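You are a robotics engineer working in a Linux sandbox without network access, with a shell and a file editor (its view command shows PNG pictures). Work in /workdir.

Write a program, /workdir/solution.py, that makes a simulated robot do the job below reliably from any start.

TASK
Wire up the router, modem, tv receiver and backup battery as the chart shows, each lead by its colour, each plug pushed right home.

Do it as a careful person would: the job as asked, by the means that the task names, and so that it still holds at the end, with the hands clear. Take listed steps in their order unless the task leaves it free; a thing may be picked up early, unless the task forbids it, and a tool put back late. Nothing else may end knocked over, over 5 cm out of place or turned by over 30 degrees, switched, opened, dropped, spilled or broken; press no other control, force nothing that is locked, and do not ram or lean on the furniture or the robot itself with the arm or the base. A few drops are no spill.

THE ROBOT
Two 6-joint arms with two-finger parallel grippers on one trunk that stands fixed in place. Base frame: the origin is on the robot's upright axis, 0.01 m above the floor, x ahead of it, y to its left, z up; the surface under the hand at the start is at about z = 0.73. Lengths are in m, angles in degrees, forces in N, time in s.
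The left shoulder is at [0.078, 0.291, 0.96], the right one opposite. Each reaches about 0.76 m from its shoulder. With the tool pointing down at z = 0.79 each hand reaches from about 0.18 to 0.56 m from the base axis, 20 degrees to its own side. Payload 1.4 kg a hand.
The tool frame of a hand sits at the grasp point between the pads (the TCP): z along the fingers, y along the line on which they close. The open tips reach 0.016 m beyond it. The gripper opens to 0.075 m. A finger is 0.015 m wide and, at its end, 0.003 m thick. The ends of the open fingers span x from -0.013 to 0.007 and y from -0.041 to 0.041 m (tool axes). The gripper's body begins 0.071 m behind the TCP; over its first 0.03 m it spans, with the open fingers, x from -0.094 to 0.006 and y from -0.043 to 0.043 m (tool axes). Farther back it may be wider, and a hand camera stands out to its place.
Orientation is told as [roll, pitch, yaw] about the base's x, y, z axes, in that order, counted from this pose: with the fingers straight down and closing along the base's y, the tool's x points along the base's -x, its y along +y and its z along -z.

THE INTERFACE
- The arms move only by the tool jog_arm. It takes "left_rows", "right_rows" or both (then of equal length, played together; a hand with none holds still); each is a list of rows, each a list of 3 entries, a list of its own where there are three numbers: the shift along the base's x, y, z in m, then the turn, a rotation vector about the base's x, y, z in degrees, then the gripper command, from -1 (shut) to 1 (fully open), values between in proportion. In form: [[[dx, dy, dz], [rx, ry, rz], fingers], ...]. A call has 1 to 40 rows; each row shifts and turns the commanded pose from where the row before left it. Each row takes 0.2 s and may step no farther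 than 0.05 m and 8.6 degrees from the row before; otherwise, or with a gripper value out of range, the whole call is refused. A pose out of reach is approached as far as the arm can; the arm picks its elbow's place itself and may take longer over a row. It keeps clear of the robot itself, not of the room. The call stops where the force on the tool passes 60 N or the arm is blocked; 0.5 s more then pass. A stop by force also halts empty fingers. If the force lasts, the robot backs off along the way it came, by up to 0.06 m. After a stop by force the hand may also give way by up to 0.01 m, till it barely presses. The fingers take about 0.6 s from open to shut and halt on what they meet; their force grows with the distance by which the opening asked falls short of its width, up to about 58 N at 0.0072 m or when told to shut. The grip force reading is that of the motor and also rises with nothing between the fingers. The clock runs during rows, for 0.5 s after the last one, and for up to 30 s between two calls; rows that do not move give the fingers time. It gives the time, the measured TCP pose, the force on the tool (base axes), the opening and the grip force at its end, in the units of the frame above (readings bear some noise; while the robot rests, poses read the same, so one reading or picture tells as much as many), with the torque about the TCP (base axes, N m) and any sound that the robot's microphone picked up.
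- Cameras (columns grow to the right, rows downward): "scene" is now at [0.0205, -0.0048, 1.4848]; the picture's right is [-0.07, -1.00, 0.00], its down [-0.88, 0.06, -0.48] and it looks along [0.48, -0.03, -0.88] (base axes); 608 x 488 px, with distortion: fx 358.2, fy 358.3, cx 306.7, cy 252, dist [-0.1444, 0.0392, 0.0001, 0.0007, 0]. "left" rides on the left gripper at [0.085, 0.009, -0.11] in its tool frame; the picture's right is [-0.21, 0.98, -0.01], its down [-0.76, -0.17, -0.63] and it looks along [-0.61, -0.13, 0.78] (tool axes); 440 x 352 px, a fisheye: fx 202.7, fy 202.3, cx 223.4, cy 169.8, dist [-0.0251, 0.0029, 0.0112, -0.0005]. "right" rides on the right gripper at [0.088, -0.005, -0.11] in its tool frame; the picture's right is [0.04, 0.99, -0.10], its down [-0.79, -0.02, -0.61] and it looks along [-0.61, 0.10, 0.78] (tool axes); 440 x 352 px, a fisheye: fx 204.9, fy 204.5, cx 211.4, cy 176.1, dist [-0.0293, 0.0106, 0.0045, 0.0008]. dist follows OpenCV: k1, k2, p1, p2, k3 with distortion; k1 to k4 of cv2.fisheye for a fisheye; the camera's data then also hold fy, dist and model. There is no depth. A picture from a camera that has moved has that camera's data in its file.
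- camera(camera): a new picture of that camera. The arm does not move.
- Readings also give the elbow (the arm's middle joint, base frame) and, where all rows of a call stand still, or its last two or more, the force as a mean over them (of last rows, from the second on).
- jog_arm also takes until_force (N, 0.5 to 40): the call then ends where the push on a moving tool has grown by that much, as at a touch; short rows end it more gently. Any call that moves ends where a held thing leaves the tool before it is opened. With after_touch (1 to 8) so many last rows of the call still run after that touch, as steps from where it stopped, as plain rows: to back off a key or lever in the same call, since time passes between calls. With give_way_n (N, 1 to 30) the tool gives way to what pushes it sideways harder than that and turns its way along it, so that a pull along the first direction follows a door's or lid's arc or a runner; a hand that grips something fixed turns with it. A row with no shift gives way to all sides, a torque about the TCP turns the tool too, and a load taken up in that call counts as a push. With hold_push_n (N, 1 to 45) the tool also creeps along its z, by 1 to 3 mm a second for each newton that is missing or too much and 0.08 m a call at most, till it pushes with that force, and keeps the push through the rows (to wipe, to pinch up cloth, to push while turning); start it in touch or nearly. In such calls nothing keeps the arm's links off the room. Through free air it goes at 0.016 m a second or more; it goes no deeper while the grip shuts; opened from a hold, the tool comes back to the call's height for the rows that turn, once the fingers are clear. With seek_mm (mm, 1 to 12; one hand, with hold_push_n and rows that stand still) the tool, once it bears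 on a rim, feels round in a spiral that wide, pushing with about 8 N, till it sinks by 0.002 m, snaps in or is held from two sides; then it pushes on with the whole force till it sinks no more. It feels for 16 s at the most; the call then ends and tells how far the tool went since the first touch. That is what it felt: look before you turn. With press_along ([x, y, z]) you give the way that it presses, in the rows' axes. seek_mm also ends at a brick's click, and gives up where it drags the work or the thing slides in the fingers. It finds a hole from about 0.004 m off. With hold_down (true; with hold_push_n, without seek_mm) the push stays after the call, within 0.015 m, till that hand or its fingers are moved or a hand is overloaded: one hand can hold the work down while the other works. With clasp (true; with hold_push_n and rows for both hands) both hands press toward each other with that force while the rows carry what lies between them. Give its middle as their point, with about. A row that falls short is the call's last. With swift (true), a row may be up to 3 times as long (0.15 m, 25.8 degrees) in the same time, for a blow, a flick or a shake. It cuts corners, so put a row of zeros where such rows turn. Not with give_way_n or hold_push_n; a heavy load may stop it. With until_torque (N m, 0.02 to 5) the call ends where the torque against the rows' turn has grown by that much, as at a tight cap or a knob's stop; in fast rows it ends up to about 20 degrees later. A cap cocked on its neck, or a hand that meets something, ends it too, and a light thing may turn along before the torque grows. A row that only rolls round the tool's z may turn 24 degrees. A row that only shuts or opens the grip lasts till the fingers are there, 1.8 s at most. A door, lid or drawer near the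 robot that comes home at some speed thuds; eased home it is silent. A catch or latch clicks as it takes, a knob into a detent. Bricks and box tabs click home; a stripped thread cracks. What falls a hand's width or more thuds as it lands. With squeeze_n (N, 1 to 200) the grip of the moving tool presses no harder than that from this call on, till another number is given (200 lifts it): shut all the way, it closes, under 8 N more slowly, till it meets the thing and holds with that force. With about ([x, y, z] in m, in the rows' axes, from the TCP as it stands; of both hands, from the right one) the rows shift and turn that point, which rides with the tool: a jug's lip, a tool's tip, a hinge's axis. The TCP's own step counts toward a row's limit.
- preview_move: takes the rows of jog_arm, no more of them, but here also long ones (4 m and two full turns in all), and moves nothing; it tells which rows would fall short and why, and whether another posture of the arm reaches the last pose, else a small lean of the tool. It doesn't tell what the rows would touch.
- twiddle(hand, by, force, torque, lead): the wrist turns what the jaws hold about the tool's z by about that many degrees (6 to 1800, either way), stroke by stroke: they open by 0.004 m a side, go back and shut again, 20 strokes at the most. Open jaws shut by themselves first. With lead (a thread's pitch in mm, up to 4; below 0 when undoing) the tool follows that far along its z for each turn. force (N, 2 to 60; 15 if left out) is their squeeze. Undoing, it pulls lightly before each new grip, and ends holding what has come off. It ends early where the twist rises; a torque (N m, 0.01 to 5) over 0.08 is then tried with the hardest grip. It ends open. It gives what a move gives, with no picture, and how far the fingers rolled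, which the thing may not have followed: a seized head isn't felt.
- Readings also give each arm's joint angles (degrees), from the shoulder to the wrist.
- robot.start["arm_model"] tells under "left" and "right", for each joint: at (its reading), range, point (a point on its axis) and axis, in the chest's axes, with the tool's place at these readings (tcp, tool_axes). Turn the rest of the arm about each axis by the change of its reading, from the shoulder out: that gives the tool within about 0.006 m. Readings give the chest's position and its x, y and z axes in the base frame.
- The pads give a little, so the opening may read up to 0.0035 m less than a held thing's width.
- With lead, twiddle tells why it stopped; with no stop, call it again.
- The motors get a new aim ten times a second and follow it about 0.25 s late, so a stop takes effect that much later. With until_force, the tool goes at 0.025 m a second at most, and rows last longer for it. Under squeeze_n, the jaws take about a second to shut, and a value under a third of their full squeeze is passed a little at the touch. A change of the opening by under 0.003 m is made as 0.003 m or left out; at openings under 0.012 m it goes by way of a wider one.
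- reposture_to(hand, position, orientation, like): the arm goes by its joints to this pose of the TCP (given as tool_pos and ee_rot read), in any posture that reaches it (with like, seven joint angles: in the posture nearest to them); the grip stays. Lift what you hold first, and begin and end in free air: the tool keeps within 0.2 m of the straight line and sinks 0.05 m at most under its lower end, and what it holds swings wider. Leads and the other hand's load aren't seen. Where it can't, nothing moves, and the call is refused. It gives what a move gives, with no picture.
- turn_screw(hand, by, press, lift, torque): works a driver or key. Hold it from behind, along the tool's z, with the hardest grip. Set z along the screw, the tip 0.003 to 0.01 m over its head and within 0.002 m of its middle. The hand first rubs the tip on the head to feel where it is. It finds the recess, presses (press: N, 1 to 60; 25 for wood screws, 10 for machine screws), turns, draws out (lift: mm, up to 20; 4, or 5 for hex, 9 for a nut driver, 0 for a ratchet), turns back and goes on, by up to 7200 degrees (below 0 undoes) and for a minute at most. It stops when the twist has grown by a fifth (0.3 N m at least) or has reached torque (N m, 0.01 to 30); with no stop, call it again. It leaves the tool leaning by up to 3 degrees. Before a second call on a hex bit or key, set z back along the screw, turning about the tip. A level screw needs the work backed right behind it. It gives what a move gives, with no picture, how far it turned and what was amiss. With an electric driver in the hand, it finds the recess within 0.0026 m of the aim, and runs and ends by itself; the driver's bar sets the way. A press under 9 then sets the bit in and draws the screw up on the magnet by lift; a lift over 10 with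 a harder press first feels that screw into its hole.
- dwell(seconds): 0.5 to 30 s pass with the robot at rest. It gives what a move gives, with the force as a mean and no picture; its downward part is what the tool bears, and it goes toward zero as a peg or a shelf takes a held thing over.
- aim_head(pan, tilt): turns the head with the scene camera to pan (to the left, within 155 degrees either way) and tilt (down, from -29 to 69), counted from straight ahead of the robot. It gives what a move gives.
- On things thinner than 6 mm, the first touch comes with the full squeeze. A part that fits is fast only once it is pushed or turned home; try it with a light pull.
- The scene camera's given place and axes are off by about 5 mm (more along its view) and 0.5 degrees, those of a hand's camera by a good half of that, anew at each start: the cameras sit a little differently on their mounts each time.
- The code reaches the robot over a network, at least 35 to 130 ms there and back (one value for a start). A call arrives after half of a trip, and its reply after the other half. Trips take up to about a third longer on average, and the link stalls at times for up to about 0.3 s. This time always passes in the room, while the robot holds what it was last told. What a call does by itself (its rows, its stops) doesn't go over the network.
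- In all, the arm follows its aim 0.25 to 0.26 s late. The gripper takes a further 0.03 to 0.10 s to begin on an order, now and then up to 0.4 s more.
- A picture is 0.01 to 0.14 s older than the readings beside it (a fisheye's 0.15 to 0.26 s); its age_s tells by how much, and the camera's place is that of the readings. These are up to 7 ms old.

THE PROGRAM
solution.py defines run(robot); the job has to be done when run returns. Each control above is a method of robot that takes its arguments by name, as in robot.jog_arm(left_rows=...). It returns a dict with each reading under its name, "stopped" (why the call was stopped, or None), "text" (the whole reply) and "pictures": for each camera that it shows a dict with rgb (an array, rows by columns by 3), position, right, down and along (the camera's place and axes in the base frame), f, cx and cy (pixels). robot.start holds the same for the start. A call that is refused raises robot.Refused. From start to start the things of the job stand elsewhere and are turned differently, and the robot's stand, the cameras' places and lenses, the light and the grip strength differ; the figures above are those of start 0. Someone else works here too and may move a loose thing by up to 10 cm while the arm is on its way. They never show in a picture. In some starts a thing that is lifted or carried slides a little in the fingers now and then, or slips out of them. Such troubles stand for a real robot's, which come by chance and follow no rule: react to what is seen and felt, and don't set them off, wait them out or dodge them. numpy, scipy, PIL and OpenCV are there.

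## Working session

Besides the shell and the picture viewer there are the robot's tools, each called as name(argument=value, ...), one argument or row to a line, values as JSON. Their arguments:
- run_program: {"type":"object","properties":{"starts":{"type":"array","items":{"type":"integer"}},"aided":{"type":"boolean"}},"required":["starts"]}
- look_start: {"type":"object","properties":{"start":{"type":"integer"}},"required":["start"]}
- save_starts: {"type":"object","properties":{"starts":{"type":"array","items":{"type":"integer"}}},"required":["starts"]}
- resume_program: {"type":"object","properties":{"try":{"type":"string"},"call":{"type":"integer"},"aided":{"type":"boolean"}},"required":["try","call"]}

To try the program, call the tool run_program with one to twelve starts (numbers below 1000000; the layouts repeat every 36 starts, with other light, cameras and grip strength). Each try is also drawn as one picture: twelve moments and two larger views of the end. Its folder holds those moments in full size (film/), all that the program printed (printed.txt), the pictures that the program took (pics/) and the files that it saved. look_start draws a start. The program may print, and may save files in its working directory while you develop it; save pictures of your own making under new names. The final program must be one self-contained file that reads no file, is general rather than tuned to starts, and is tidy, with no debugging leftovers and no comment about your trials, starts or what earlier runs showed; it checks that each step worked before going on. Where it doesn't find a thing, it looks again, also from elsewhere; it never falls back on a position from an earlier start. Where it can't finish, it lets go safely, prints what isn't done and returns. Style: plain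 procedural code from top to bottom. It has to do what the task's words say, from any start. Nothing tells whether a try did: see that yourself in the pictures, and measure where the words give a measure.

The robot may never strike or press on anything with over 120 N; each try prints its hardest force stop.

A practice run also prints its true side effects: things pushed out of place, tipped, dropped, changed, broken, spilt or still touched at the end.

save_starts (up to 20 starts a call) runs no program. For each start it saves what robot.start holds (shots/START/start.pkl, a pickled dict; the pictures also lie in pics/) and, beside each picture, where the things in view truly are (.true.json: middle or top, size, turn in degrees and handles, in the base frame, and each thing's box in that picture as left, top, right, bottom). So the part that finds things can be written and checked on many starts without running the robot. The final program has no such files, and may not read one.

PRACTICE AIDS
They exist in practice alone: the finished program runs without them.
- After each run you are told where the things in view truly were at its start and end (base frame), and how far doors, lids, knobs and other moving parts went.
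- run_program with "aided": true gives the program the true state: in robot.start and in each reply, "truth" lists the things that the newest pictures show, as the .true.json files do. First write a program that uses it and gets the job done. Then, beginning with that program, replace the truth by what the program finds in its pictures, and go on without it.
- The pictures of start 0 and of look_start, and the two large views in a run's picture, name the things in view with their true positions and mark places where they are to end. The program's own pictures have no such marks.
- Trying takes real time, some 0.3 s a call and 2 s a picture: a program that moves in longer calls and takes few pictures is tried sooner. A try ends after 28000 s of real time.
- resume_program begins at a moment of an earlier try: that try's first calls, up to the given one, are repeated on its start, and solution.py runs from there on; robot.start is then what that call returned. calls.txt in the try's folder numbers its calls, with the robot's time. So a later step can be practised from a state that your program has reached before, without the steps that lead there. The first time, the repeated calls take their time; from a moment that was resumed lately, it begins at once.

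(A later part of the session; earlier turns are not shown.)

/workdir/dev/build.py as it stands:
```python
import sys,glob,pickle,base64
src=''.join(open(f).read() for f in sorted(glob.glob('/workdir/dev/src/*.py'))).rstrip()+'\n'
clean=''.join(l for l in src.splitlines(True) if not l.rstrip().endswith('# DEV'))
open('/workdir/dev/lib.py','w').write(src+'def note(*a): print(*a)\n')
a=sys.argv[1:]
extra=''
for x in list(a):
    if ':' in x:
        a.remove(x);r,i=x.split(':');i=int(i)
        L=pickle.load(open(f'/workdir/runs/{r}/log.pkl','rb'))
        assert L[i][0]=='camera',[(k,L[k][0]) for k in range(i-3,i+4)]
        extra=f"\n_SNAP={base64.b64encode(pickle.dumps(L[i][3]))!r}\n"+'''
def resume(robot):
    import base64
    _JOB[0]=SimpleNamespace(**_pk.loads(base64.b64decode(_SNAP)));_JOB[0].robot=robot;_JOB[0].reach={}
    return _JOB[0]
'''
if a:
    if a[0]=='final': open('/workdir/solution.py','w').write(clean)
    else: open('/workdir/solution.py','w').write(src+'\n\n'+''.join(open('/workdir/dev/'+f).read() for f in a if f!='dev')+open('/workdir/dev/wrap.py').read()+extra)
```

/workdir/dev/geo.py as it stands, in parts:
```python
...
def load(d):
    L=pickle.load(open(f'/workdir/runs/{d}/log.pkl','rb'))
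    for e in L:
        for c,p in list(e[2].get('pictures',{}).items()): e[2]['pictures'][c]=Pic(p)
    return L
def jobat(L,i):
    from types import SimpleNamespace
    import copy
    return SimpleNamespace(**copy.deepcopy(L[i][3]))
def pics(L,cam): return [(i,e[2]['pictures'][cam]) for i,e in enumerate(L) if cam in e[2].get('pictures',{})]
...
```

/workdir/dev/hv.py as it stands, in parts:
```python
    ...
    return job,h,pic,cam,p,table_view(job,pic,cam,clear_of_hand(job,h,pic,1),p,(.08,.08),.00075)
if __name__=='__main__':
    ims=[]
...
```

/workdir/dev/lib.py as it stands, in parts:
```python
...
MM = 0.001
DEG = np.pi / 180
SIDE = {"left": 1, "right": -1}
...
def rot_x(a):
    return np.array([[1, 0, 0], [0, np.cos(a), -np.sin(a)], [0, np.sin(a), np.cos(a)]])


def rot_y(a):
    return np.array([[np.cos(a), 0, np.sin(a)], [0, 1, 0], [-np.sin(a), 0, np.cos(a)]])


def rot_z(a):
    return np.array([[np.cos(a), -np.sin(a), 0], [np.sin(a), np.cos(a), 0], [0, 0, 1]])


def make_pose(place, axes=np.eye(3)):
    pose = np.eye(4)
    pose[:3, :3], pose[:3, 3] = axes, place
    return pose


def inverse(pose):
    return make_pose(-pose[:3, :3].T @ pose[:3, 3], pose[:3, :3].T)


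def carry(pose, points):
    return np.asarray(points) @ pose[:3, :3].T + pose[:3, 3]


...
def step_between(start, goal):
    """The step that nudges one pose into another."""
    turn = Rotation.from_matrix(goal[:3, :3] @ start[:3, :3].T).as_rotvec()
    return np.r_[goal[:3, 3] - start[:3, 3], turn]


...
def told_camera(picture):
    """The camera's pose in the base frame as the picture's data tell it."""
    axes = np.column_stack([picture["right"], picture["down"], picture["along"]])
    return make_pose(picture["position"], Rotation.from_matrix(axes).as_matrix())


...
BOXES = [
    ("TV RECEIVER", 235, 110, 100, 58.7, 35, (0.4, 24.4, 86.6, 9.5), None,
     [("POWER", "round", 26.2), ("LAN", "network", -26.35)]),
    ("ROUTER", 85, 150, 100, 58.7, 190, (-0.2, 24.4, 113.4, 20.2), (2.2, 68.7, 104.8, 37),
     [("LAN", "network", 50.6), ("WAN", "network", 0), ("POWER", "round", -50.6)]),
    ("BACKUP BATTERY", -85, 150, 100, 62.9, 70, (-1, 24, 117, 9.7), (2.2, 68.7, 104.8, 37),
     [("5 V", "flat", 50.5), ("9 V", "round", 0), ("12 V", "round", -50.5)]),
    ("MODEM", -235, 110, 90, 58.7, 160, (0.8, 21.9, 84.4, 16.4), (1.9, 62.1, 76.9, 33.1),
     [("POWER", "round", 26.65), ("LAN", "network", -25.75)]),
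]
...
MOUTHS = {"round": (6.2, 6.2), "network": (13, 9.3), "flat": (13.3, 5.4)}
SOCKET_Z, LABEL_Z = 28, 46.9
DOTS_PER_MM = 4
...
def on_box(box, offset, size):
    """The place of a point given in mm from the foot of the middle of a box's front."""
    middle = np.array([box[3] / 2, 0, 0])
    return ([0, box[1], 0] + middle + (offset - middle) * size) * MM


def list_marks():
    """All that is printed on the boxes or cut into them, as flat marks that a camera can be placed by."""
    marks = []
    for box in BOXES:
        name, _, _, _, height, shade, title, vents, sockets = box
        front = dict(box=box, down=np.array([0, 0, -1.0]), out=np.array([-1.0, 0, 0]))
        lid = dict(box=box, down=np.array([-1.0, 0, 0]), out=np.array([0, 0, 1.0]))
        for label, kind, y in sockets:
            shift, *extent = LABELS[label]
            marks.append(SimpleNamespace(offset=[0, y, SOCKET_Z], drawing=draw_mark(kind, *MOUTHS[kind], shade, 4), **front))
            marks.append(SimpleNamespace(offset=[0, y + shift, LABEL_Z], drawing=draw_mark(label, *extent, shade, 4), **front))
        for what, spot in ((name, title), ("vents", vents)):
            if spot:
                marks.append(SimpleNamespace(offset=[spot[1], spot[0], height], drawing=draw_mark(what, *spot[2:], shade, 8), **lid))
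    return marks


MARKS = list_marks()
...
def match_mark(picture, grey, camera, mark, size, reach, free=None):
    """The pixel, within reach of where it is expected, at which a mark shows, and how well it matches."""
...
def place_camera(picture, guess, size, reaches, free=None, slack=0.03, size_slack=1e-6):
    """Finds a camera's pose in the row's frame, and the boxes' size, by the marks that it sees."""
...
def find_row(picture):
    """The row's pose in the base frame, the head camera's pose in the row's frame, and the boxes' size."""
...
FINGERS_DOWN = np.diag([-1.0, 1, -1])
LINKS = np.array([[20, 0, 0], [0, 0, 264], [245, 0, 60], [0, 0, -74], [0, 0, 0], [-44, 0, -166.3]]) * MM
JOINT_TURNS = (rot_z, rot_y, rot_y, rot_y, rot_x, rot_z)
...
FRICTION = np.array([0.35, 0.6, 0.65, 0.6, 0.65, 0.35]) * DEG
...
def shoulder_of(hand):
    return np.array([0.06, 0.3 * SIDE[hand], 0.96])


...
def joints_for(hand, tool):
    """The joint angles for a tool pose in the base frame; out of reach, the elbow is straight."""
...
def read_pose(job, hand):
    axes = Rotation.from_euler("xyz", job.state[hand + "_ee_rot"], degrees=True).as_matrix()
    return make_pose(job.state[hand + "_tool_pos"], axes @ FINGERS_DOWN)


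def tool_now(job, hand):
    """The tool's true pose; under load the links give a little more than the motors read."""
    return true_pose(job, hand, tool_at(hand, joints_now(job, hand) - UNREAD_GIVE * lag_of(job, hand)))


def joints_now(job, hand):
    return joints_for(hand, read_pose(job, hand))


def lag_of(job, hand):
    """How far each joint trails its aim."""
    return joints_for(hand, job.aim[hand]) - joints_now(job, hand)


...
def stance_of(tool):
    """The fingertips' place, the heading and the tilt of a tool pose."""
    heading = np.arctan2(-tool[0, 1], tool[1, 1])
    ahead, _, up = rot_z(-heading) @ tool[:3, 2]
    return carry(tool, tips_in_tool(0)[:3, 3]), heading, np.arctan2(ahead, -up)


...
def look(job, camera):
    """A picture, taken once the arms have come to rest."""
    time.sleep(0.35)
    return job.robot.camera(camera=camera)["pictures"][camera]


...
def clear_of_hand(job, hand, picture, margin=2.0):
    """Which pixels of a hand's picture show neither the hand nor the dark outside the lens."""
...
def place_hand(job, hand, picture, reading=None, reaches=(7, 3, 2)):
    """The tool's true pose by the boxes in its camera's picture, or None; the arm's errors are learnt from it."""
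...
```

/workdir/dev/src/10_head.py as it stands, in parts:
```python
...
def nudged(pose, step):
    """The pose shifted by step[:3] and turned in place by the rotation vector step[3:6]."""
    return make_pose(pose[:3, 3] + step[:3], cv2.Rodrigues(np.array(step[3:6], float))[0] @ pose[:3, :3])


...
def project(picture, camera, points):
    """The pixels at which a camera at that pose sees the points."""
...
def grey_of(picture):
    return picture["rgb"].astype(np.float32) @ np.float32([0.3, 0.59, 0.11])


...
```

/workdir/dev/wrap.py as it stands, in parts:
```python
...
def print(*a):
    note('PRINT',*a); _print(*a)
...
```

View /tmp/m.png

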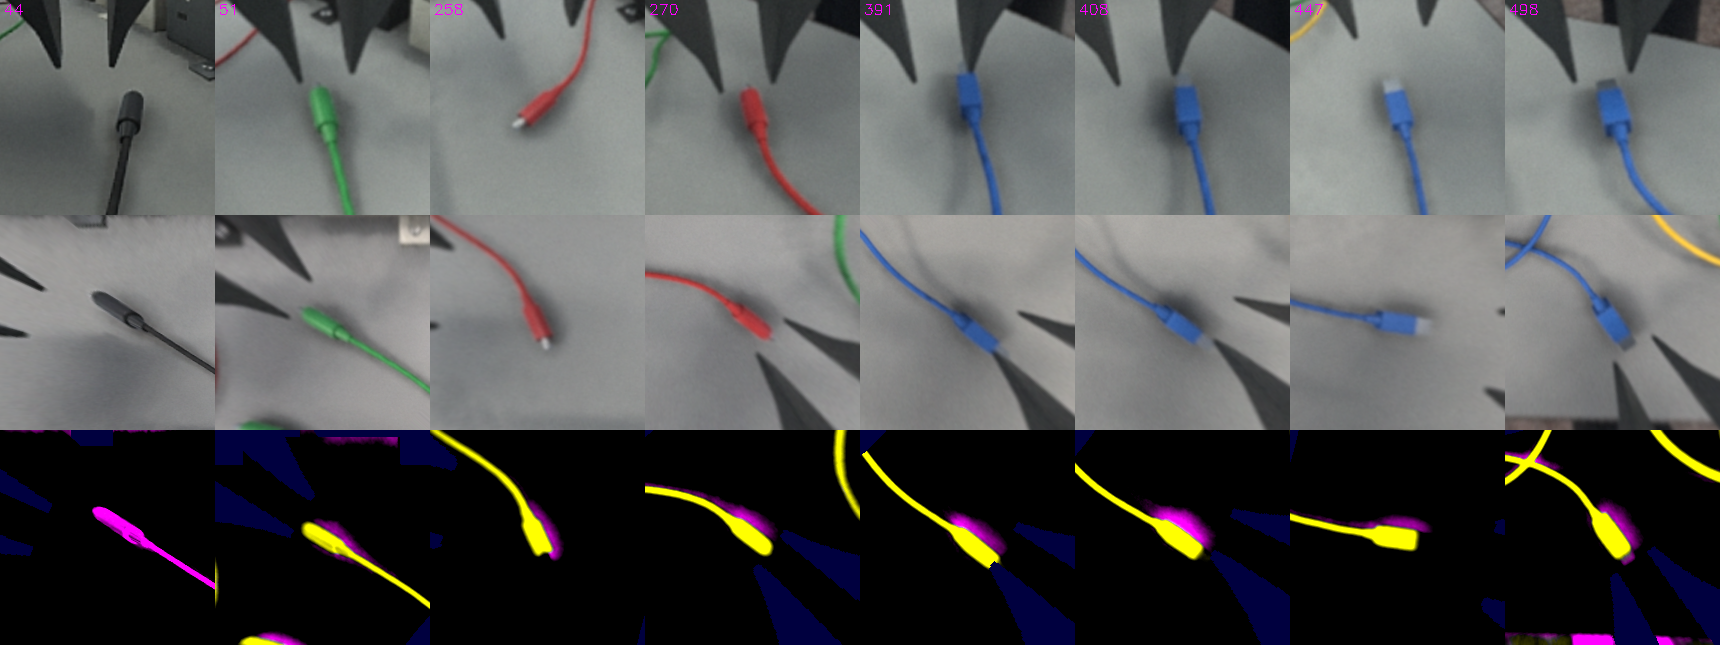

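```bash
cd /workdir/dev; python3 - <<'E'
from lib import *
from geo import *
np.set_printoptions(precision=1)
U6=np.repeat([MM,DEG],3)
L=load('016_start0')
j0=SimpleNamespace(state=L[0][2]);M={h:inverse(read_pose(j0,h))@told_camera(L[0][2]['pictures'][h]) for h in SIDE}
for i in (32,34,42,44,49,51,58,60,69,83,85,94,389,391,406,408):
    job=jobat(L,i);h,pic=next(iter(L[i][2]['pictures'].items()))
    rd=told_camera(pic)@inverse(M[h]);T=tool_now(job,h)
    S=place_hand(job,h,pic,reaches=(14,7,3,2))
    print(i,h,len(L[i-1][1][h+'_rows']),job.state['clock'],L[i][2]['taken'],pic.get('age_s'),'creep',(joints_for(h,rd)-joints_now(job,h))/DEG,'lag',lag_of(job,h)/DEG,'q',(joints_now(job,h)/DEG).round(),S is not None and step_between(T,S)/U6)
E
```

```text
32 right 22 58.8  0.25 creep [-0.  -0.   0.1 -0.1  0.1  0. ] lag [ 0.1  0.6  0.6 -0.9  0.8  0.3] q [-20.  49. -21. -42.   8.  29.] [ 0.6  2.7  3.   1.2  0.1 -0.4]
34 right 2 60.5  0.238 creep [ 0.  -0.1  0.1 -0.  -0.  -0.1] lag [-0.3  1.1  0.3 -0.4  0.9  0.5] q [-20.  52. -17. -49.   8.  30.] False
42 right 3 76.0  0.23 creep [ 0.   0.1 -0.1  0.  -0.1 -0.1] lag [ 0.1 -1.  -0.8  0.7 -0.  -0.2] q [  36.   28.   14.  -40.  -14. -101.] [ 2.8 -0.4  0.9 -0.9  0.2 -0.5]
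44 right 24 82.1  0.248 creep [-0.   0.   0.  -0.   0.  -0.1] lag [-0.3  0.8  0.1 -0.4  0.6  0.4] q [ 25.  21.  44. -93.  21.  32.] [ 2.1 -3.5 -1.6 -0.  -0.5  0.2]
49 left 26 96.7  0.199 creep [-0.   0.1 -0.1  0.2 -0.   0.2] lag [-0.   0.3  0.5 -0.7  0.7 -0. ] q [-35.  34.   9. -40.  32.  90.] [ 0.4 -1.5  0.3  0.8  0.3  0.6]
51 left 6 101.7  0.185 creep [-0.1 -0.  -0.   0.1  0.   0.1] lag [ 0.2  0.7  0.1 -0.2 -0.6 -0.4] q [-26.  37.  12. -50.  16.  80.] [-0.2 -1.9  1.2  0.5  0.3  0.1]
58 left 3 115.8  0.214 creep [ 0.  -0.1  0.2 -0.1 -0.1  0. ] lag [-0.1 -0.8 -1.2  1.4  0.  -0. ] q [-49.  45. -12. -45.  -9. -45.] [ 0.8  5.1 -3.   1.1  0.1  0.7]
60 left 12 119.5  0.2 creep [-0.  -0.1  0.2 -0.2 -0.  -0. ] lag [-0.2  0.5  0.7 -0.5  0.5  0.6] q [-49.  36.  21. -89.   3.   3.] [ 0.5  4.6 -7.4  0.3 -1.7  0.1]
69 left 11 133.0  0.195 creep [ 0.  -0.   0.1 -0.   0.   0. ] lag [ 0.4  1.2  0.2 -0.3  0.5  0.3] q [-42.  43.   8. -78.  20.  31.] [-1.8  1.1 -4.   0.3 -1.1 -0.2]
83 right 40 160.9  0.223 creep [ 0.   0.1 -0.1  0.  -0.  -0. ] lag [ 0.3  1.3 -0.6 -0.1  0.3  0.1] q [ 59.  49. -17. -66.   4.   4.] [ 3.1 -8.9 -8.7 -1.1 -0.8  0.2]
85 right 4 163.0  0.223 creep [ 0.   0.   0.  -0.1  0.  -0.1] lag [ 0.1  1.1  0.  -0.2  0.5  0.4] q [ 60.  58. -22. -69.   6.   6.] [ 2.9 -9.1 -9.  -1.5 -0.9 -0.6]
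94 right 24 179.2  0.225 creep [ 0.   0.  -0.1 -0.1 -0.  -0. ] lag [ 0.   1.5  0.1 -0.9 -0.7 -0.7] q [ 32.  31.  28. -90. -18. -32.] [-0.1  0.1 -1.3 -0.4 -0.6  0.3]
389 left 3 663.1  0.209 creep [-0.1 -0.  -0.   0.5  0.2  0.2] lag [ 0.6  0.1 -0.  -0.5 -0.2 -0.4] q [ -29.    8.   76. -131.   27.   99.] [ 0.5 -1.6  2.7  0.3  0.7  0.3]
391 left 37 671.9  0.204 creep [-0.  -0.   0.  -0.1 -0.1 -0. ] lag [-0.1  1.   0.5 -1.   0.9 -0.2] q [ -19.   30.   23.  -48.  -15. -108.] [ 4.4  1.8  4.  -0.8  2.   0. ]
406 left 3 704.4  0.201 creep [ 0.   0.1  0.1 -0.2 -0.   0. ] lag [-0.2  0.2 -0.2  0.1  0.2  0.1] q [ -38.   14.   71. -138.   -3.  -83.] [ 2.9  2.9  1.  -0.1  0.6 -0.8]
408 left 10 707.8  0.212 creep [ 0.1 -0.1  0.1 -0.1 -0.  -0. ] lag [ 0.1  0.9  0.4 -0.7 -0.3  0.1] q [-31.  33.  19. -52. -15. -89.] [3.1 3.6 2.4 0.4 0.7 0.2]
```

```bash
cd /workdir/dev; cat > k2.py <<'E'
from lib import *
from geo import *
import sys,time
r=sys.argv[1];L=load(r);D=[];t=time.time();n=0
last=[i for i,e in enumerate(L) if e[0]=='camera'][-1];J=jobat(L,last)
for i,e in enumerate(L):
    if e[0]!='camera': continue
    h,pic=next(iter(e[2]['pictures'].items()))
    if h=='scene': continue
    pic=dict(pic,rgb=pic['rgb']);job=jobat(L,i);job.mount=J.mount;job.errors=J.errors;job.size=J.size;n+=1
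    fit=place_camera(pic,tool_now(job,h)@job.mount[h],job.size,(14,7,3,2),clear_of_hand(job,h,pic),slack=.014)
    if fit: D.append(dict(i=i,h=h,q=joints_now(job,h),lag=lag_of(job,h),cam=fit.camera,spread=fit.spread,n=fit.marks,ja=job.state[h+'_joint angles']))
print(r,n,len(D),(time.time()-t)/n)
pickle.dump((D,J.row,J.mount,J.errors),open(f'/tmp/k_{r}.pkl','wb'))
E
export OMP_NUM_THREADS=1 OPENBLAS_NUM_THREADS=1; python3 k2.py 016_start0 & python3 k2.py 016_start4; wait
cat > k3.py <<'E'
from lib import *
from geo import *
import sys
np.set_printoptions(precision=2)
U6=np.repeat([MM,DEG],3)
G=dict(zero=(6,2*DEG),sag=(3,1*DEG),base=(3,8*MM),tilt=(2,.7*DEG),link=(18,2*MM),gain=(6,.02),quad=(6,.02),back=(6,.3*DEG),gback=(6,.3*DEG),tool=(2,.7*DEG),axes=(18,.3*DEG),sag5=(2,1*DEG),h2=(12,.3*DEG),give=(6,.05))
def fk(P,d):
    q=d['q'];z=lambda k:P.get(k,np.zeros(G[k][0]))
    u,f,t=np.cumsum(q[1:4]);loads=np.array([.6*np.sin(u)+.4*np.cos(f),np.cos(f)-.3*np.sin(t),-np.sin(t)])
    l5=-np.sin(q[4])*np.cos(t);l6=(rot_y(t)@rot_x(q[4])@rot_z(q[5]))[2,1]
    c=q-np.array([0,35,10,-60,0,0])*DEG
    q=q+z('zero')+np.r_[0,z('sag')*loads,z('sag5')*[l5,l6]]+z('gain')*np.sin(c)+z('quad')*(1-np.cos(c))-z('back')*np.tanh(d['lag']/(.3*FRICTION))+z('gback')*np.tanh(8*np.r_[0,loads,l5,l6])-(.047+z('give'))*d['lag']+z('h2')[:6]*np.sin(2*c)+z('h2')[6:]*np.cos(2*c)
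    p=shoulder_of(d['h'])+z('base');R=rot_x(z('tilt')[0])@rot_y(z('tilt')[1])
    for k in range(6):
        if 'axes' in P: R=R@cv2.Rodrigues(P['axes'][3*k:3*k+3])[0]
        R=R@JOINT_TURNS[k](q[k]);p=p+R@(LINKS[k]+z('link')[3*k:3*k+3])
    return make_pose(p,R@FINGERS_DOWN@rot_x(z('tool')[0])@rot_y(z('tool')[1]))
def run(groups,show=False):
    out=[]
    for r in RUNS:
        D,row,mount,err=pickle.load(open(f'/tmp/k_{r}.pkl','rb'))
        for h in SIDE:
            S=[d for d in D if d['h']==h and d['n']>=8]
            def unpack(x):
                P={};k=0
                for g in groups: P[g]=x[k:k+G[g][0]]*G[g][1];k+=G[g][0]
                return P
            tip=inverse(mount[h])
            def res(x):
                P=unpack(x);return np.array([step_between(d['cam']@tip,inverse(row)@fk(P,d)) for d in S])/U6
            w=np.array([1,1,1,3,3,3.]);x=np.zeros(sum(G[g][0] for g in groups));W=np.ones(len(S))
            r0=res(x);Jm=np.stack([(res(x+1e-3*e)-r0)/1e-3 for e in np.eye(len(x))],-1)
            for it in range(5):
                r0=res(x);W=1/np.sqrt(1+((r0*w)**2).sum(1)/(16 if it>1 else 1e6))
                A=(Jm*w[:,None]*W[:,None,None]).reshape(-1,len(x));x=x-np.linalg.solve(A.T@A+np.eye(len(x)),A.T@(r0*w*W[:,None]).ravel()+x)
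            r0=res(x);out.append('%d: %.2f %.2f'%(len(S),np.linalg.norm(r0[:,:3],axis=1).mean(),np.linalg.norm(r0[:,3:],axis=1).mean()))
            if show: print('  ',r,h,{g:(v/(MM if g in('base','link') else DEG)).round(1).tolist() for g,v in unpack(x).items() if g in show})
    print(groups[3:],' | '.join(out))
RUNS=['016_start0','016_start4'];B=['zero','sag','base']
if __name__=='__main__':
    run(B)
    for g in G:
        if g not in B: run(B+[g])
    run(list(G))
E
python3 k3.py
```

```text
016_start4 145 97 0.08925556314402613
016_start0 133 115 0.10712746569984838
[] 60: 2.84 0.74 | 23: 2.57 0.73 | 45: 2.73 0.74 | 27: 2.54 0.87
['tilt'] 60: 2.75 0.65 | 23: 1.99 0.56 | 45: 2.31 0.57 | 27: 2.33 0.52
['link'] 60: 1.39 0.68 | 23: 1.50 0.70 | 45: 1.98 0.69 | 27: 1.33 0.84
['gain'] 60: 2.31 0.83 | 23: 2.22 0.78 | 45: 2.46 0.74 | 27: 2.17 0.91
['quad'] 60: 2.76 0.73 | 23: 2.50 0.72 | 45: 2.64 0.72 | 27: 2.50 0.87
['back'] 60: 2.74 0.75 | 23: 2.48 0.74 | 45: 2.59 0.74 | 27: 2.50 0.84
['gback'] 60: 2.43 0.84 | 23: 2.40 0.77 | 45: 2.72 0.74 | 27: 2.18 0.92
['tool'] 60: 2.69 0.58 | 23: 2.34 0.62 | 45: 2.49 0.66 | 27: 2.46 0.76
['axes'] 60: 2.67 0.65 | 23: 2.00 0.58 | 45: 2.26 0.58 | 27: 2.36 0.54
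['sag5'] 60: 2.47 0.84 | 23: 2.47 0.77 | 45: 2.72 0.74 | 27: 2.40 0.88
['h2'] 60: 2.34 0.81 | 23: 2.27 0.75 | 45: 2.45 0.72 | 27: 2.19 0.90
['give'] 60: 2.81 0.73 | 23: 2.54 0.73 | 45: 2.63 0.74 | 27: 2.55 0.85
['tilt', 'link', 'gain', 'quad', 'back', 'gback', 'tool', 'axes', 'sag5', 'h2', 'give'] 60: 1.12 0.38 | 23: 0.86 0.39 | 45: 1.43 0.42 | 27: 0.94 0.33
```

```bash
cd /workdir/dev; export OMP_NUM_THREADS=1 OPENBLAS_NUM_THREADS=1; python3 - <<'E'
from k3 import *
run(B+['tilt','link','tool'],show=('link','tool','tilt','sag'))
for g in ('gain','quad','back','gback','axes','sag5','h2','give'): run(B+['tilt','link','tool',g])
E
```

```text
   016_start0 left {'sag': [-0.4, 0.1, 0.0], 'tilt': [-0.0, -1.5], 'link': [-0.8, 0.0, 0.2, 0.5, 0.0, -0.1, -0.6, 0.0, -0.2, -0.5, 0.0, 0.7, -0.5, 1.3, 2.1, -1.8, 0.7, 2.1], 'tool': [-0.1, -0.5]}
   016_start0 right {'sag': [0.3, 0.3, 0.2], 'tilt': [-0.2, -1.4], 'link': [-1.0, 0.2, -0.1, 0.2, 0.2, 0.1, 0.2, 0.2, 0.5, -0.5, 0.2, 0.7, -0.5, 0.0, 1.6, -1.8, 0.2, 1.6], 'tool': [-0.1, -0.4]}
   016_start4 left {'sag': [-0.0, 0.5, 0.2], 'tilt': [0.0, -1.4], 'link': [0.3, -0.4, 0.2, 0.2, -0.4, 0.4, 0.1, -0.4, 0.4, -1.1, -0.4, 0.5, -1.1, 1.2, 1.9, -1.1, -0.1, 1.9], 'tool': [0.1, -0.2]}
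   016_start4 right {'sag': [1.2, -0.1, 0.9], 'tilt': [0.0, -1.8], 'link': [-0.8, 0.3, 0.3, -0.3, 0.3, -0.8, 1.0, 0.3, -0.7, 0.3, 0.3, -1.9, 0.3, 0.1, 2.1, -1.4, 0.1, 2.1], 'tool': [-0.1, -0.4]}
['tilt', 'link', 'tool'] 60: 1.22 0.43 | 23: 1.01 0.44 | 45: 1.55 0.48 | 27: 1.15 0.37
['tilt', 'link', 'tool', 'gain'] 60: 1.20 0.40 | 23: 1.00 0.43 | 45: 1.53 0.45 | 27: 1.12 0.36
['tilt', 'link', 'tool', 'quad'] 60: 1.23 0.42 | 23: 0.99 0.43 | 45: 1.53 0.48 | 27: 1.06 0.37
['tilt', 'link', 'tool', 'back'] 60: 1.19 0.43 | 23: 0.92 0.42 | 45: 1.53 0.47 | 27: 1.02 0.36
['tilt', 'link', 'tool', 'gback'] 60: 1.23 0.41 | 23: 1.00 0.43 | 45: 1.53 0.45 | 27: 1.12 0.35
['tilt', 'link', 'tool', 'axes'] 60: 1.19 0.42 | 23: 1.01 0.43 | 45: 1.54 0.48 | 27: 1.14 0.36
['tilt', 'link', 'tool', 'sag5'] 60: 1.21 0.41 | 23: 1.01 0.44 | 45: 1.55 0.45 | 27: 1.15 0.36
['tilt', 'link', 'tool', 'h2'] 60: 1.21 0.40 | 23: 0.98 0.42 | 45: 1.52 0.44 | 27: 1.07 0.35
['tilt', 'link', 'tool', 'give'] 60: 1.17 0.42 | 23: 1.00 0.43 | 45: 1.51 0.48 | 27: 1.08 0.37
```

```bash
cd /workdir/dev; export OMP_NUM_THREADS=1 OPENBLAS_NUM_THREADS=1; python3 - <<'E'
from k3 import *
import re
for r in RUNS:
    L=load(r);D,row,mount,err=pickle.load(open(f'/tmp/k_{r}.pkl','rb'))
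    j0=SimpleNamespace(state=L[0][2])
    for h in SIDE: print(r,h,step_between(inverse(read_pose(j0,h))@told_camera(L[0][2]['pictures'][h]),mount[h])/U6)
    # touch heights by camera
    fl=[]
    for l in open(f'/workdir/runs/{r}/out.txt'):
        if 'down: floor' in l:
            i=int(l[1:].split()[0]);f=float(l.split('floor')[1].split()[0])
            for d in D:
                if 0<i-d['i']<=3 and d['n']>=10:
                    job=jobat(L,d['i']);a=stance_of(tool_now(job,d['h']));b=stance_of(d['cam']@inverse(mount[d['h']]))
                    fl.append((d['h'][0],round(b[2]/DEG),round(b[0][0]/MM),round(float(f+(b[0][2]-a[0][2])/MM),1)))
    print(sorted(fl))
T=[]
for s in range(12):
    pic=pics(load(f'004_start{s}'),'scene')[1][1];row,head,size=find_row(pic)
    T.append(step_between(row,told_camera(pic)@inverse(head))[3:5]/DEG)
print(np.array(T).T)
E
```

```text
016_start0 left [-1.72  2.16  0.43 -0.04  0.24  0.05]
016_start0 right [-0.11 -1.13  3.52 -0.24  0.17 -0.09]
[('l', 15, -67, 3.1), ('l', 16, -128, 3.0), ('l', 33, -69, 1.4), ('l', 34, -106, 1.5), ('l', 34, -59, 2.0), ('l', 35, -122, -2.0), ('r', 33, -129, -1.5), ('r', 34, -74, -1.1)]
016_start4 left [ 2.86 -0.62  0.21 -0.36  0.17 -0.01]
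016_start4 right [-4.39  1.92  9.16 -0.43  0.44 -0.45]
[('l', 33, -25, 1.6), ('l', 33, -17, 0.6), ('r', 35, -121, -2.4)]
[[-0.34 -0.42 -0.1   0.44 -0.45 -0.44 -0.43 -0.24 -0.19  0.08 -0.34 -0.69]
 [ 0.49  0.62  0.41  0.76  0.23  0.47  0.25  0.36  0.14 -0.06  0.21 -0.08]]
```

```bash
cd /workdir/dev; export OMP_NUM_THREADS=1 OPENBLAS_NUM_THREADS=1; python3 - <<'E'
s=open('k2.py').read()
s=s.replace("    if fit: D.append(dict(","""    if fit:
        g=grey_of(pic);fr=clear_of_hand(job,h,pic);mm=[(k,*match_mark(pic,g,fit.camera,m,job.size,2,fr)) for k,m in enumerate(MARKS)];mm=[m for m in mm if m[2]>.7]
    if fit: D.append(dict(mm=mm,size=job.size,pic={k:pic[k] for k in('dist','model','f','fy','cx','cy')},""")
open('k2.py','w').write(s)
E
python3 k2.py 016_start0 & python3 k2.py 016_start4; wait
cat > k4.py <<'E'
from k3 import *
import scipy.sparse as sp
groups=B+['tool'];G['tl']=(3,4*MM)
arms=[];P=[]
for ri,r in enumerate(RUNS):
    D,row,mount,err=pickle.load(open(f'/tmp/k_{r}.pkl','rb'))
    for h in SIDE:
        arms.append((ri,row,mount[h]))
        P+=[dict(d,arm=len(arms)-1,ri=ri) for d in D if d['h']==h and d['n']>=8]
for s in range(12):
    pic=pics(load(f'004_start{s}'),'scene')[1][1];pic=dict(pic,rgb=pic['rgb']);row,head,size=find_row(pic);g=grey_of(pic)
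    mm=[(k,*match_mark(pic,g,head,m,size,2)) for k,m in enumerate(MARKS)]
    P.append(dict(arm=None,ri=len(RUNS)+s,pic=pic,size=size,cam=head,told=inverse(row)@told_camera(pic),mm=[m for m in mm if m[2]>.7]))
NM=len(MARKS);NA=sum(G[g][0] for g in groups)+3;NR=len(RUNS)+12
oS=3*NM;oA=oS+NR;oP=oA+NA*len(arms);N=oP+6*len(P)
O=np.array([on_box(m.box,m.offset,0) for m in MARKS]);SP=np.array([on_box(m.box,m.offset,1) for m in MARKS])-O
def rp(x,k):
    d=P[k];cam=nudged(d['cam'],x[oP+6*k:oP+6*k+6]*U6);ids=[m[0] for m in d['mm']]
    pts=O+(SP+x[:oS].reshape(-1,3)*MM)*(d['size']+.01*x[oS+d['ri']])
    e=((project(d['pic'],cam,pts[ids])-[m[1] for m in d['mm']])/.15).ravel()
    if d['arm'] is None: return np.r_[e,step_between(d['told'],cam)[3:5]/(.35*DEG)]
    a=x[oA+NA*d['arm']:][:NA];Q={};j=0
    for g in groups: Q[g]=a[j:j+G[g][0]]*G[g][1];j+=G[g][0]
    Q['link']=np.r_[np.zeros(15),a[-3:]*4*MM];_,row,mount=arms[d['arm']]
    return np.r_[e,step_between(cam@inverse(mount),inverse(row)@fk(Q,d))/U6/[.6,.6,.6,.15,.15,.15]]
x=np.zeros(N);prior=np.zeros(N);prior[:oS]=1/1.5;prior[oA:oP]=1
for k,m in enumerate(MARKS):
    if m.offset[2]==SOCKET_Z: prior[3*k:3*k+3]=5
for it in range(5):
    H=np.diag(prior**2);b=prior**2*x;tot=0;kin=[]
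    for k,d in enumerate(P):
        idx=[3*m[0]+j for m in d['mm'] for j in range(3)]+[oS+d['ri']]+list(range(oP+6*k,oP+6*k+6))+([] if d['arm'] is None else list(range(oA+NA*d['arm'],oA+NA*(d['arm']+1))))
        r0=rp(x,k)
        if it in(0,2):
            J=[]
            for j in idx: y=x.copy();y[j]+=1e-3;J.append((rp(y,k)-r0)/1e-3)
            d['J']=np.array(J).T
        w=1/(1+(r0/(2.5 if it else 1e3))**2);J=d['J'];H[np.ix_(idx,idx)]+=J.T@(J*w[:,None]);b[idx]+=J.T@(w*r0);tot+=np.log1p((r0/2.5)**2).sum()
        if d['arm'] is not None: kin.append(r0[-6:]*[.6,.6,.6,.15,.15,.15])
    x-=np.linalg.solve(H,b);print(it,round(tot),np.std(kin,axis=0))
for k,m in enumerate(MARKS): print(m.box[0][:3],np.array(m.offset),x[3*k:3*k+3])
print(x[oS:oA]);print(x[oA:oP].reshape(len(arms),-1)[:,-5:]*[.7,.7,4,4,4],x[oA:oP].reshape(len(arms),-1)[:,6:9])
E
python3 k4.py
```

```text
016_start4 145 97 0.09492549567387022
016_start0 133 115 0.11575452904952199
0 2832 [3.04 7.03 4.35 2.23 1.51 1.66]
1 596 [0.55 0.7  0.52 0.12 0.09 0.15]
2 509 [0.54 0.7  0.47 0.11 0.08 0.13]
3 504 [0.54 0.7  0.47 0.11 0.08 0.13]
4 504 [0.54 0.7  0.47 0.11 0.08 0.13]
TV  [ 0.  26.2 28. ] [ 0.05 -0.07 -0.01]
TV  [ 0.  26.3 46.9] [ 0.99  0.03 -0.3 ]
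TV  [  0.   -26.35  28.  ] [-0.01 -0.1   0.01]
TV  [  0.   -26.35  46.9 ] [ 0.66  0.01 -0.11]
TV  [24.4  0.4 58.7] [ 1.21  0.09 -0.96]
ROU [ 0.  50.6 28. ] [-0.07  0.03 -0.02]
ROU [ 0.  50.6 46.9] [ 0.68  0.08 -0.22]
ROU [ 0  0 28] [-0.06  0.06 -0.02]
ROU [ 0.   0.8 46.9] [ 0.6   0.07 -0.15]
ROU [  0.  -50.6  28. ] [-0.03  0.13 -0.03]
ROU [  0.  -50.5  46.9] [ 0.98  0.42 -0.31]
ROU [24.4 -0.2 58.7] [ 0.9   0.11 -0.67]
ROU [68.7  2.2 58.7] [ 1.05  0.15 -1.5 ]
BAC [ 0.  50.5 28. ] [ 0.    0.07 -0.01]
BAC [ 0.   50.75 46.9 ] [0.65 0.15 0.25]
BAC [ 0  0 28] [-0.06  0.14  0.06]
BAC [ 0.   0.  46.9] [0.64 0.11 0.29]
BAC [  0.  -50.5  28. ] [-0.06  0.08  0.06]
BAC [  0.  -50.7  46.9] [0.81 0.08 0.21]
BAC [24.  -1.  62.9] [ 1.45  0.36 -0.85]
BAC [68.7  2.2 62.9] [ 0.98  0.21 -1.59]
MOD [ 0.   26.65 28.  ] [-0.04 -0.11  0.03]
MOD [ 0.   26.75 46.9 ] [ 0.63 -0.11 -0.04]
MOD [  0.   -25.75  28.  ] [ 0.   -0.24  0.04]
MOD [  0.   -25.75  46.9 ] [ 0.9  -0.29 -0.17]
MOD [21.9  0.8 58.7] [ 1.27 -0.19 -0.6 ]
MOD [62.1  1.9 58.7] [ 0.5  -0.08 -1.33]
[0.09 0.03 0.09 0.16 0.29 0.05 0.31 0.14 0.09 0.33 0.3  0.38 0.2  0.13]
[[ 0.08 -0.42 -1.34  0.67  4.82]
 [ 0.12 -0.29 -1.29  0.38  4.57]
 [ 0.22 -0.22 -0.73  0.32  4.51]
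 [ 0.07 -0.33 -1.45  0.28  4.41]] [[ 0.31  0.    0.26]
 [ 0.84 -0.09  0.52]
 [ 0.48  0.44  0.5 ]
 [ 1.05 -0.23  0.48]]
```

```bash
cd /workdir/dev; cat > ins.py <<'E'
import sys,re
for r in sys.argv[1:]:
    cur=None;col='';sh='';fl=''
    for l in open(f'/workdir/runs/{r}/out.txt'):
        if not l.startswith('['): continue
        i=l[1:].split()[0];t=l.split(']',1)[1];v=[[round(float(x)) for x in g.split()[:3]] for g in re.findall(r'\[([-0-9. e+]+)\]',t)]
        w=t.split()
        if w[0]=='NEXT': col=w[1]
        if w[0]=='down:': fl=w[2]
        if w[0]=='shut:': sh=f'fl{fl} w{w[2]} a{w[4]} t{w[-1]}'
        if w[0]=='sight':
            if cur is None: cur=f'{i} {col} {sh} t{w[-1]}'
            cur+=' |';n=0
        if cur is None: continue
        if w[0]=='light': cur+=f' L{v[0]}';last=v[0]
        if w[0]=='feel': n+=1;last=v[0]
        if w[0]=='push':
            if w[1]=='6' and n: cur+=f' f{n}{last}';n=0
            p=f' P{w[1]},{w[2]},{w[3]}'
        if w[0]=='rest': cur+=f'{p} R{v[0]}'
        if w[0] in('IN','lay'): print((cur+(f' f{n}' if n else '')+' '+w[0]).replace(', ',','));cur=None
E
python3 ins.py 016_start0 016_start4
```

```text
69 green fl5.4 w12.0 a6.0 t90 t91 | L[3,0,2] P10,0,0 R[11,1,2] IN
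94 green fl7.3 w12.0 a2.7 t91 t92 | L[5,-3,1] P18,0,-3 R[9,0,1] | L[5,1,2] f7[9,-4,0] P18,0,-3 R[9,-3,0] lay
146 green fl0.4 w12.0 a7.3 t90 t91 | L[3,-2,0] P10,0,0 R[12,0,0] IN
168 black fl-1.0 w12.0 a10.9 t90 t90 | L[3,-1,1] P10,0,0 R[10,-1,1] IN
198 black fl-0.6 w11.8 a10.0 t77 t77 | L[3,-1,0] P18,0,-3 R[8,0,1] | L[4,-1,0] f14[6,-4,2] P17,-4,0 R[12,-2,2] IN
314 yellow fl3.0 w14.1 a7.6 t84 t85 | L[12,-3,2] P17,-4,0 R[20,-2,3] IN
351 yellow fl1.4 w14.1 a6.0 t90 t91 | L[4,-1,1] P17,4,0 R[15,0,0] IN
464 blue fl1.2 w14.1 a7.3 t90 t90 | L[1,1,-1] f2[4,3,3] P10,0,0 R[14,1,4] IN
610 blue fl3.2 w14.1 a9.4 t73 t73 | L[9,4,8] P6,0,0 R[6,6,20] | L[12,2,6] P18,0,-3 R[8,5,3] lay
732 blue fl1.1 w14.3 a6.9 t70 t70 | L[10,-1,6] P18,0,-3 R[10,2,5] | L[11,0,6] f12[9,0,0] P18,0,-3 R[15,2,3] lay
837 blue fl2.6 w14.3 a10.3 t75 t75 | L[5,0,2] P18,0,-3 R[10,1,2] | L[5,1,0] f9[8,0,2] P18,0,-3 R[10,2,1] lay
910 blue fl1.8 w14.3 a7.6 t72 t72 | L[11,3,6] P6,0,0 R[6,3,7] | L[12,2,7] P18,0,-3 R[16,-1,6] lay
956 blue fl1.5 w14.3 a8.0 t71 t71 | L[11,-3,7] P6,0,0 R[9,-3,13] | L[12,-1,7] P18,0,-3 R[16,-2,6] lay
50 blue fl-0.9 w14.3 a9.6 t87 t87 | L[4,1,0] P18,0,-3 R[4,0,-4] | L[5,2,1] f10[5,4,-7] P10,0,0 R[5,4,-8] lay
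119 black fl1.4 w12.1 a6.5 t90 t90 | L[-4,-1,-2] f6[-1,-2,1] P13,0,0 R[5,0,2] IN
155 black fl-0.1 w12.0 a9.7 t86 t85 | L[1,0,0] f5[3,1,1] P17,4,0 R[8,-1,1] IN
227 blue fl-1.6 w14.3 a9.1 t90 t91 | L[1,1,1] f21[-2,1,-7] P17,-4,0 R[11,0,-1] IN
341 green fl3.7 w12.1 a8.6 t90 t90 | L[0,0,0] f35[3,-1,2] P16,0,0 R[8,0,3] IN
414 red fl3.8 w16.4 a9.7 t88 t88 | L[2,1,-3] f28[3,4,0] P16,0,0 R[10,3,0] IN
494 green fl1.0 w11.7 a8.8 t87 t87 | L[3,0,1] P17,-4,0 R[10,1,3] IN
519 red fl1.0 w12.1 a8.9 t90 t91 | L[3,0,0] P16,0,0 R[10,-1,1] IN
637 yellow fl1.4 w14.3 a9.7 t90 t91 | L[2,-1,0] f1[3,2,0] P10,0,0 R[12,0,1] IN
```

```bash
cd /workdir/dev; export OMP_NUM_THREADS=1 OPENBLAS_NUM_THREADS=1; cat > ed.py <<'E'
def sub(f,a,b):
    f='/workdir/dev/src/'+f;s=open(f).read(); assert s.count(a)>=1,(f,a); open(f,'w').write(s.replace(a,b,1))
def put(f,name,text):
    """replace a top-level function"""
    import re
    f='/workdir/dev/src/'+f;s=open(f).read();a=s.index(f'def {name}(');m=re.search(r'\n\n\n|\Z',s[a:])
    open(f,'w').write(s[:a]+(text.strip('\n')+'\n\n\n' if text.strip() else '')+s[a+m.end():])
E
python3 - <<'E'
from ed import *
f='20_row.py'
sub(f,'58.7, 35, (0.4, 24.4,','57.8, 35, (0.5, 25.6,');sub(f,'26.2), ("LAN", "network", -26.35)','26.15), ("LAN", "network", -26.4)')
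sub(f,'58.7, 190, (-0.2, 24.4, 113.4, 20.2), (2.2, 68.7,','58, 190, (-0.1, 25.3, 113.4, 20.2), (2.35, 69.7,');sub(f,'"round", -50.6)','"round", -50.45)')
sub(f,'62.9, 70, (-1, 24, 117, 9.7), (2.2, 68.7,','62.1, 70, (-0.65, 25.45, 117, 9.7), (2.35, 69.7,');sub(f,'50.5), ("9 V", "round", 0), ("12 V", "round", -50.5)','50.6), ("9 V", "round", 0.1), ("12 V", "round", -50.4)')
sub(f,'58.7, 160, (0.8, 21.9, 84.4, 16.4), (1.9, 62.1,','58.1, 160, (0.6, 23.15, 84.4, 16.4), (1.8, 62.6,');sub(f,'26.65), ("LAN", "network", -25.75)','26.5), ("LAN", "network", -26)')
sub(f,'28, 46.9','28, 46.8');sub(f,'offset=[0, y + shift, LABEL_Z]','offset=[0.75, y + shift, LABEL_Z]')
sub(f,'''        for what, spot in ((name, title), ("vents", vents)):''','''        for what, spot, z in ((name, title, height), ("vents", vents, height - 0.8)):''');sub(f,'offset=[spot[1], spot[0], height]','offset=[spot[1], spot[0], z]')
E
python3 build.py; cat > k5.py <<'E'
# refit the finger outline with the mounts that the bundle gave
from k3 import *
import lib
C=[[0.08,-0.42,-1.34,0.67,4.82],[0.12,-0.29,-1.29,0.38,4.57],[0.22,-0.22,-0.73,0.32,4.51],[0.07,-0.33,-1.45,0.28,4.41]]
cases=[]
for r in RUNS:
    L=load(r);D,row,mount,err=pickle.load(open(f'/tmp/k_{r}.pkl','rb'));j0=SimpleNamespace(state=L[0][2])
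    for h in SIDE:
        c=np.array(C[len(cases)]);X=make_pose(FINGERS_DOWN@c[2:]*MM,rot_x(c[0]*DEG)@rot_y(c[1]*DEG))
        sh=[(i,p) for i,p in pics(L,h) if 0<i<29];br=np.sort([grey_of(p) for _,p in sh],axis=0)[-3:].mean(0)
        cases.append((dict(sh[0][1],rgb=sh[0][1]['rgb']),br,inverse(read_pose(j0,h))@told_camera(L[0][2]['pictures'][h]),jobat(L,sh[-1][0]).state[h+'_grip_width'],X@mount[h],mount[h],X))
pickle.dump(cases,open('/workdir/dev/mounts016.pkl','wb'))
for pic,br,told,w,true,old,X in cases:
    print(step_between(told,true)/U6,w)
    P=np.array([[6,30,16],[6,30+21,-45],[6,30+4.7,0],[-20,30,0],[-39.5,30,-30],[-8,30,13]])*MM
    Q=carry(X,old[:3,3]+(P-old[:3,3])*1.037)/MM;print(Q.round(1).tolist())
E
python3 k5.py
```

```text
[ 0.42  2.98 -3.77  0.04 -0.18  0.05] 0.0601
[[4.3, 31.3, 15.9], [4.8, 53.2, -47.4], [4.5, 36.2, -0.7], [-22.5, 31.4, -0.9], [-42.5, 31.4, -32.2], [-10.2, 31.3, 12.7]]
[ 1.72 -0.52 -0.62 -0.12 -0.12 -0.09] 0.0601
[[4.2, 31.7, 16.1], [4.5, 53.6, -47.1], [4.3, 36.6, -0.5], [-22.7, 31.7, -0.7], [-42.8, 31.8, -31.9], [-10.3, 31.7, 12.9]]
[ 4.    0.11 -3.97 -0.14 -0.05 -0.02] 0.06
[[3.9, 31.1, 16.2], [4.2, 53.1, -47.0], [4.0, 36.1, -0.4], [-23.0, 31.2, -0.5], [-43.1, 31.3, -31.7], [-10.6, 31.1, 13.0]]
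[-2.38  2.32  5.21 -0.36  0.11 -0.45] 0.06
[[4.6, 31.5, 15.9], [5.0, 53.3, -47.4], [4.7, 36.4, -0.7], [-22.3, 31.5, -0.9], [-42.3, 31.5, -32.1], [-9.9, 31.5, 12.7]]
```

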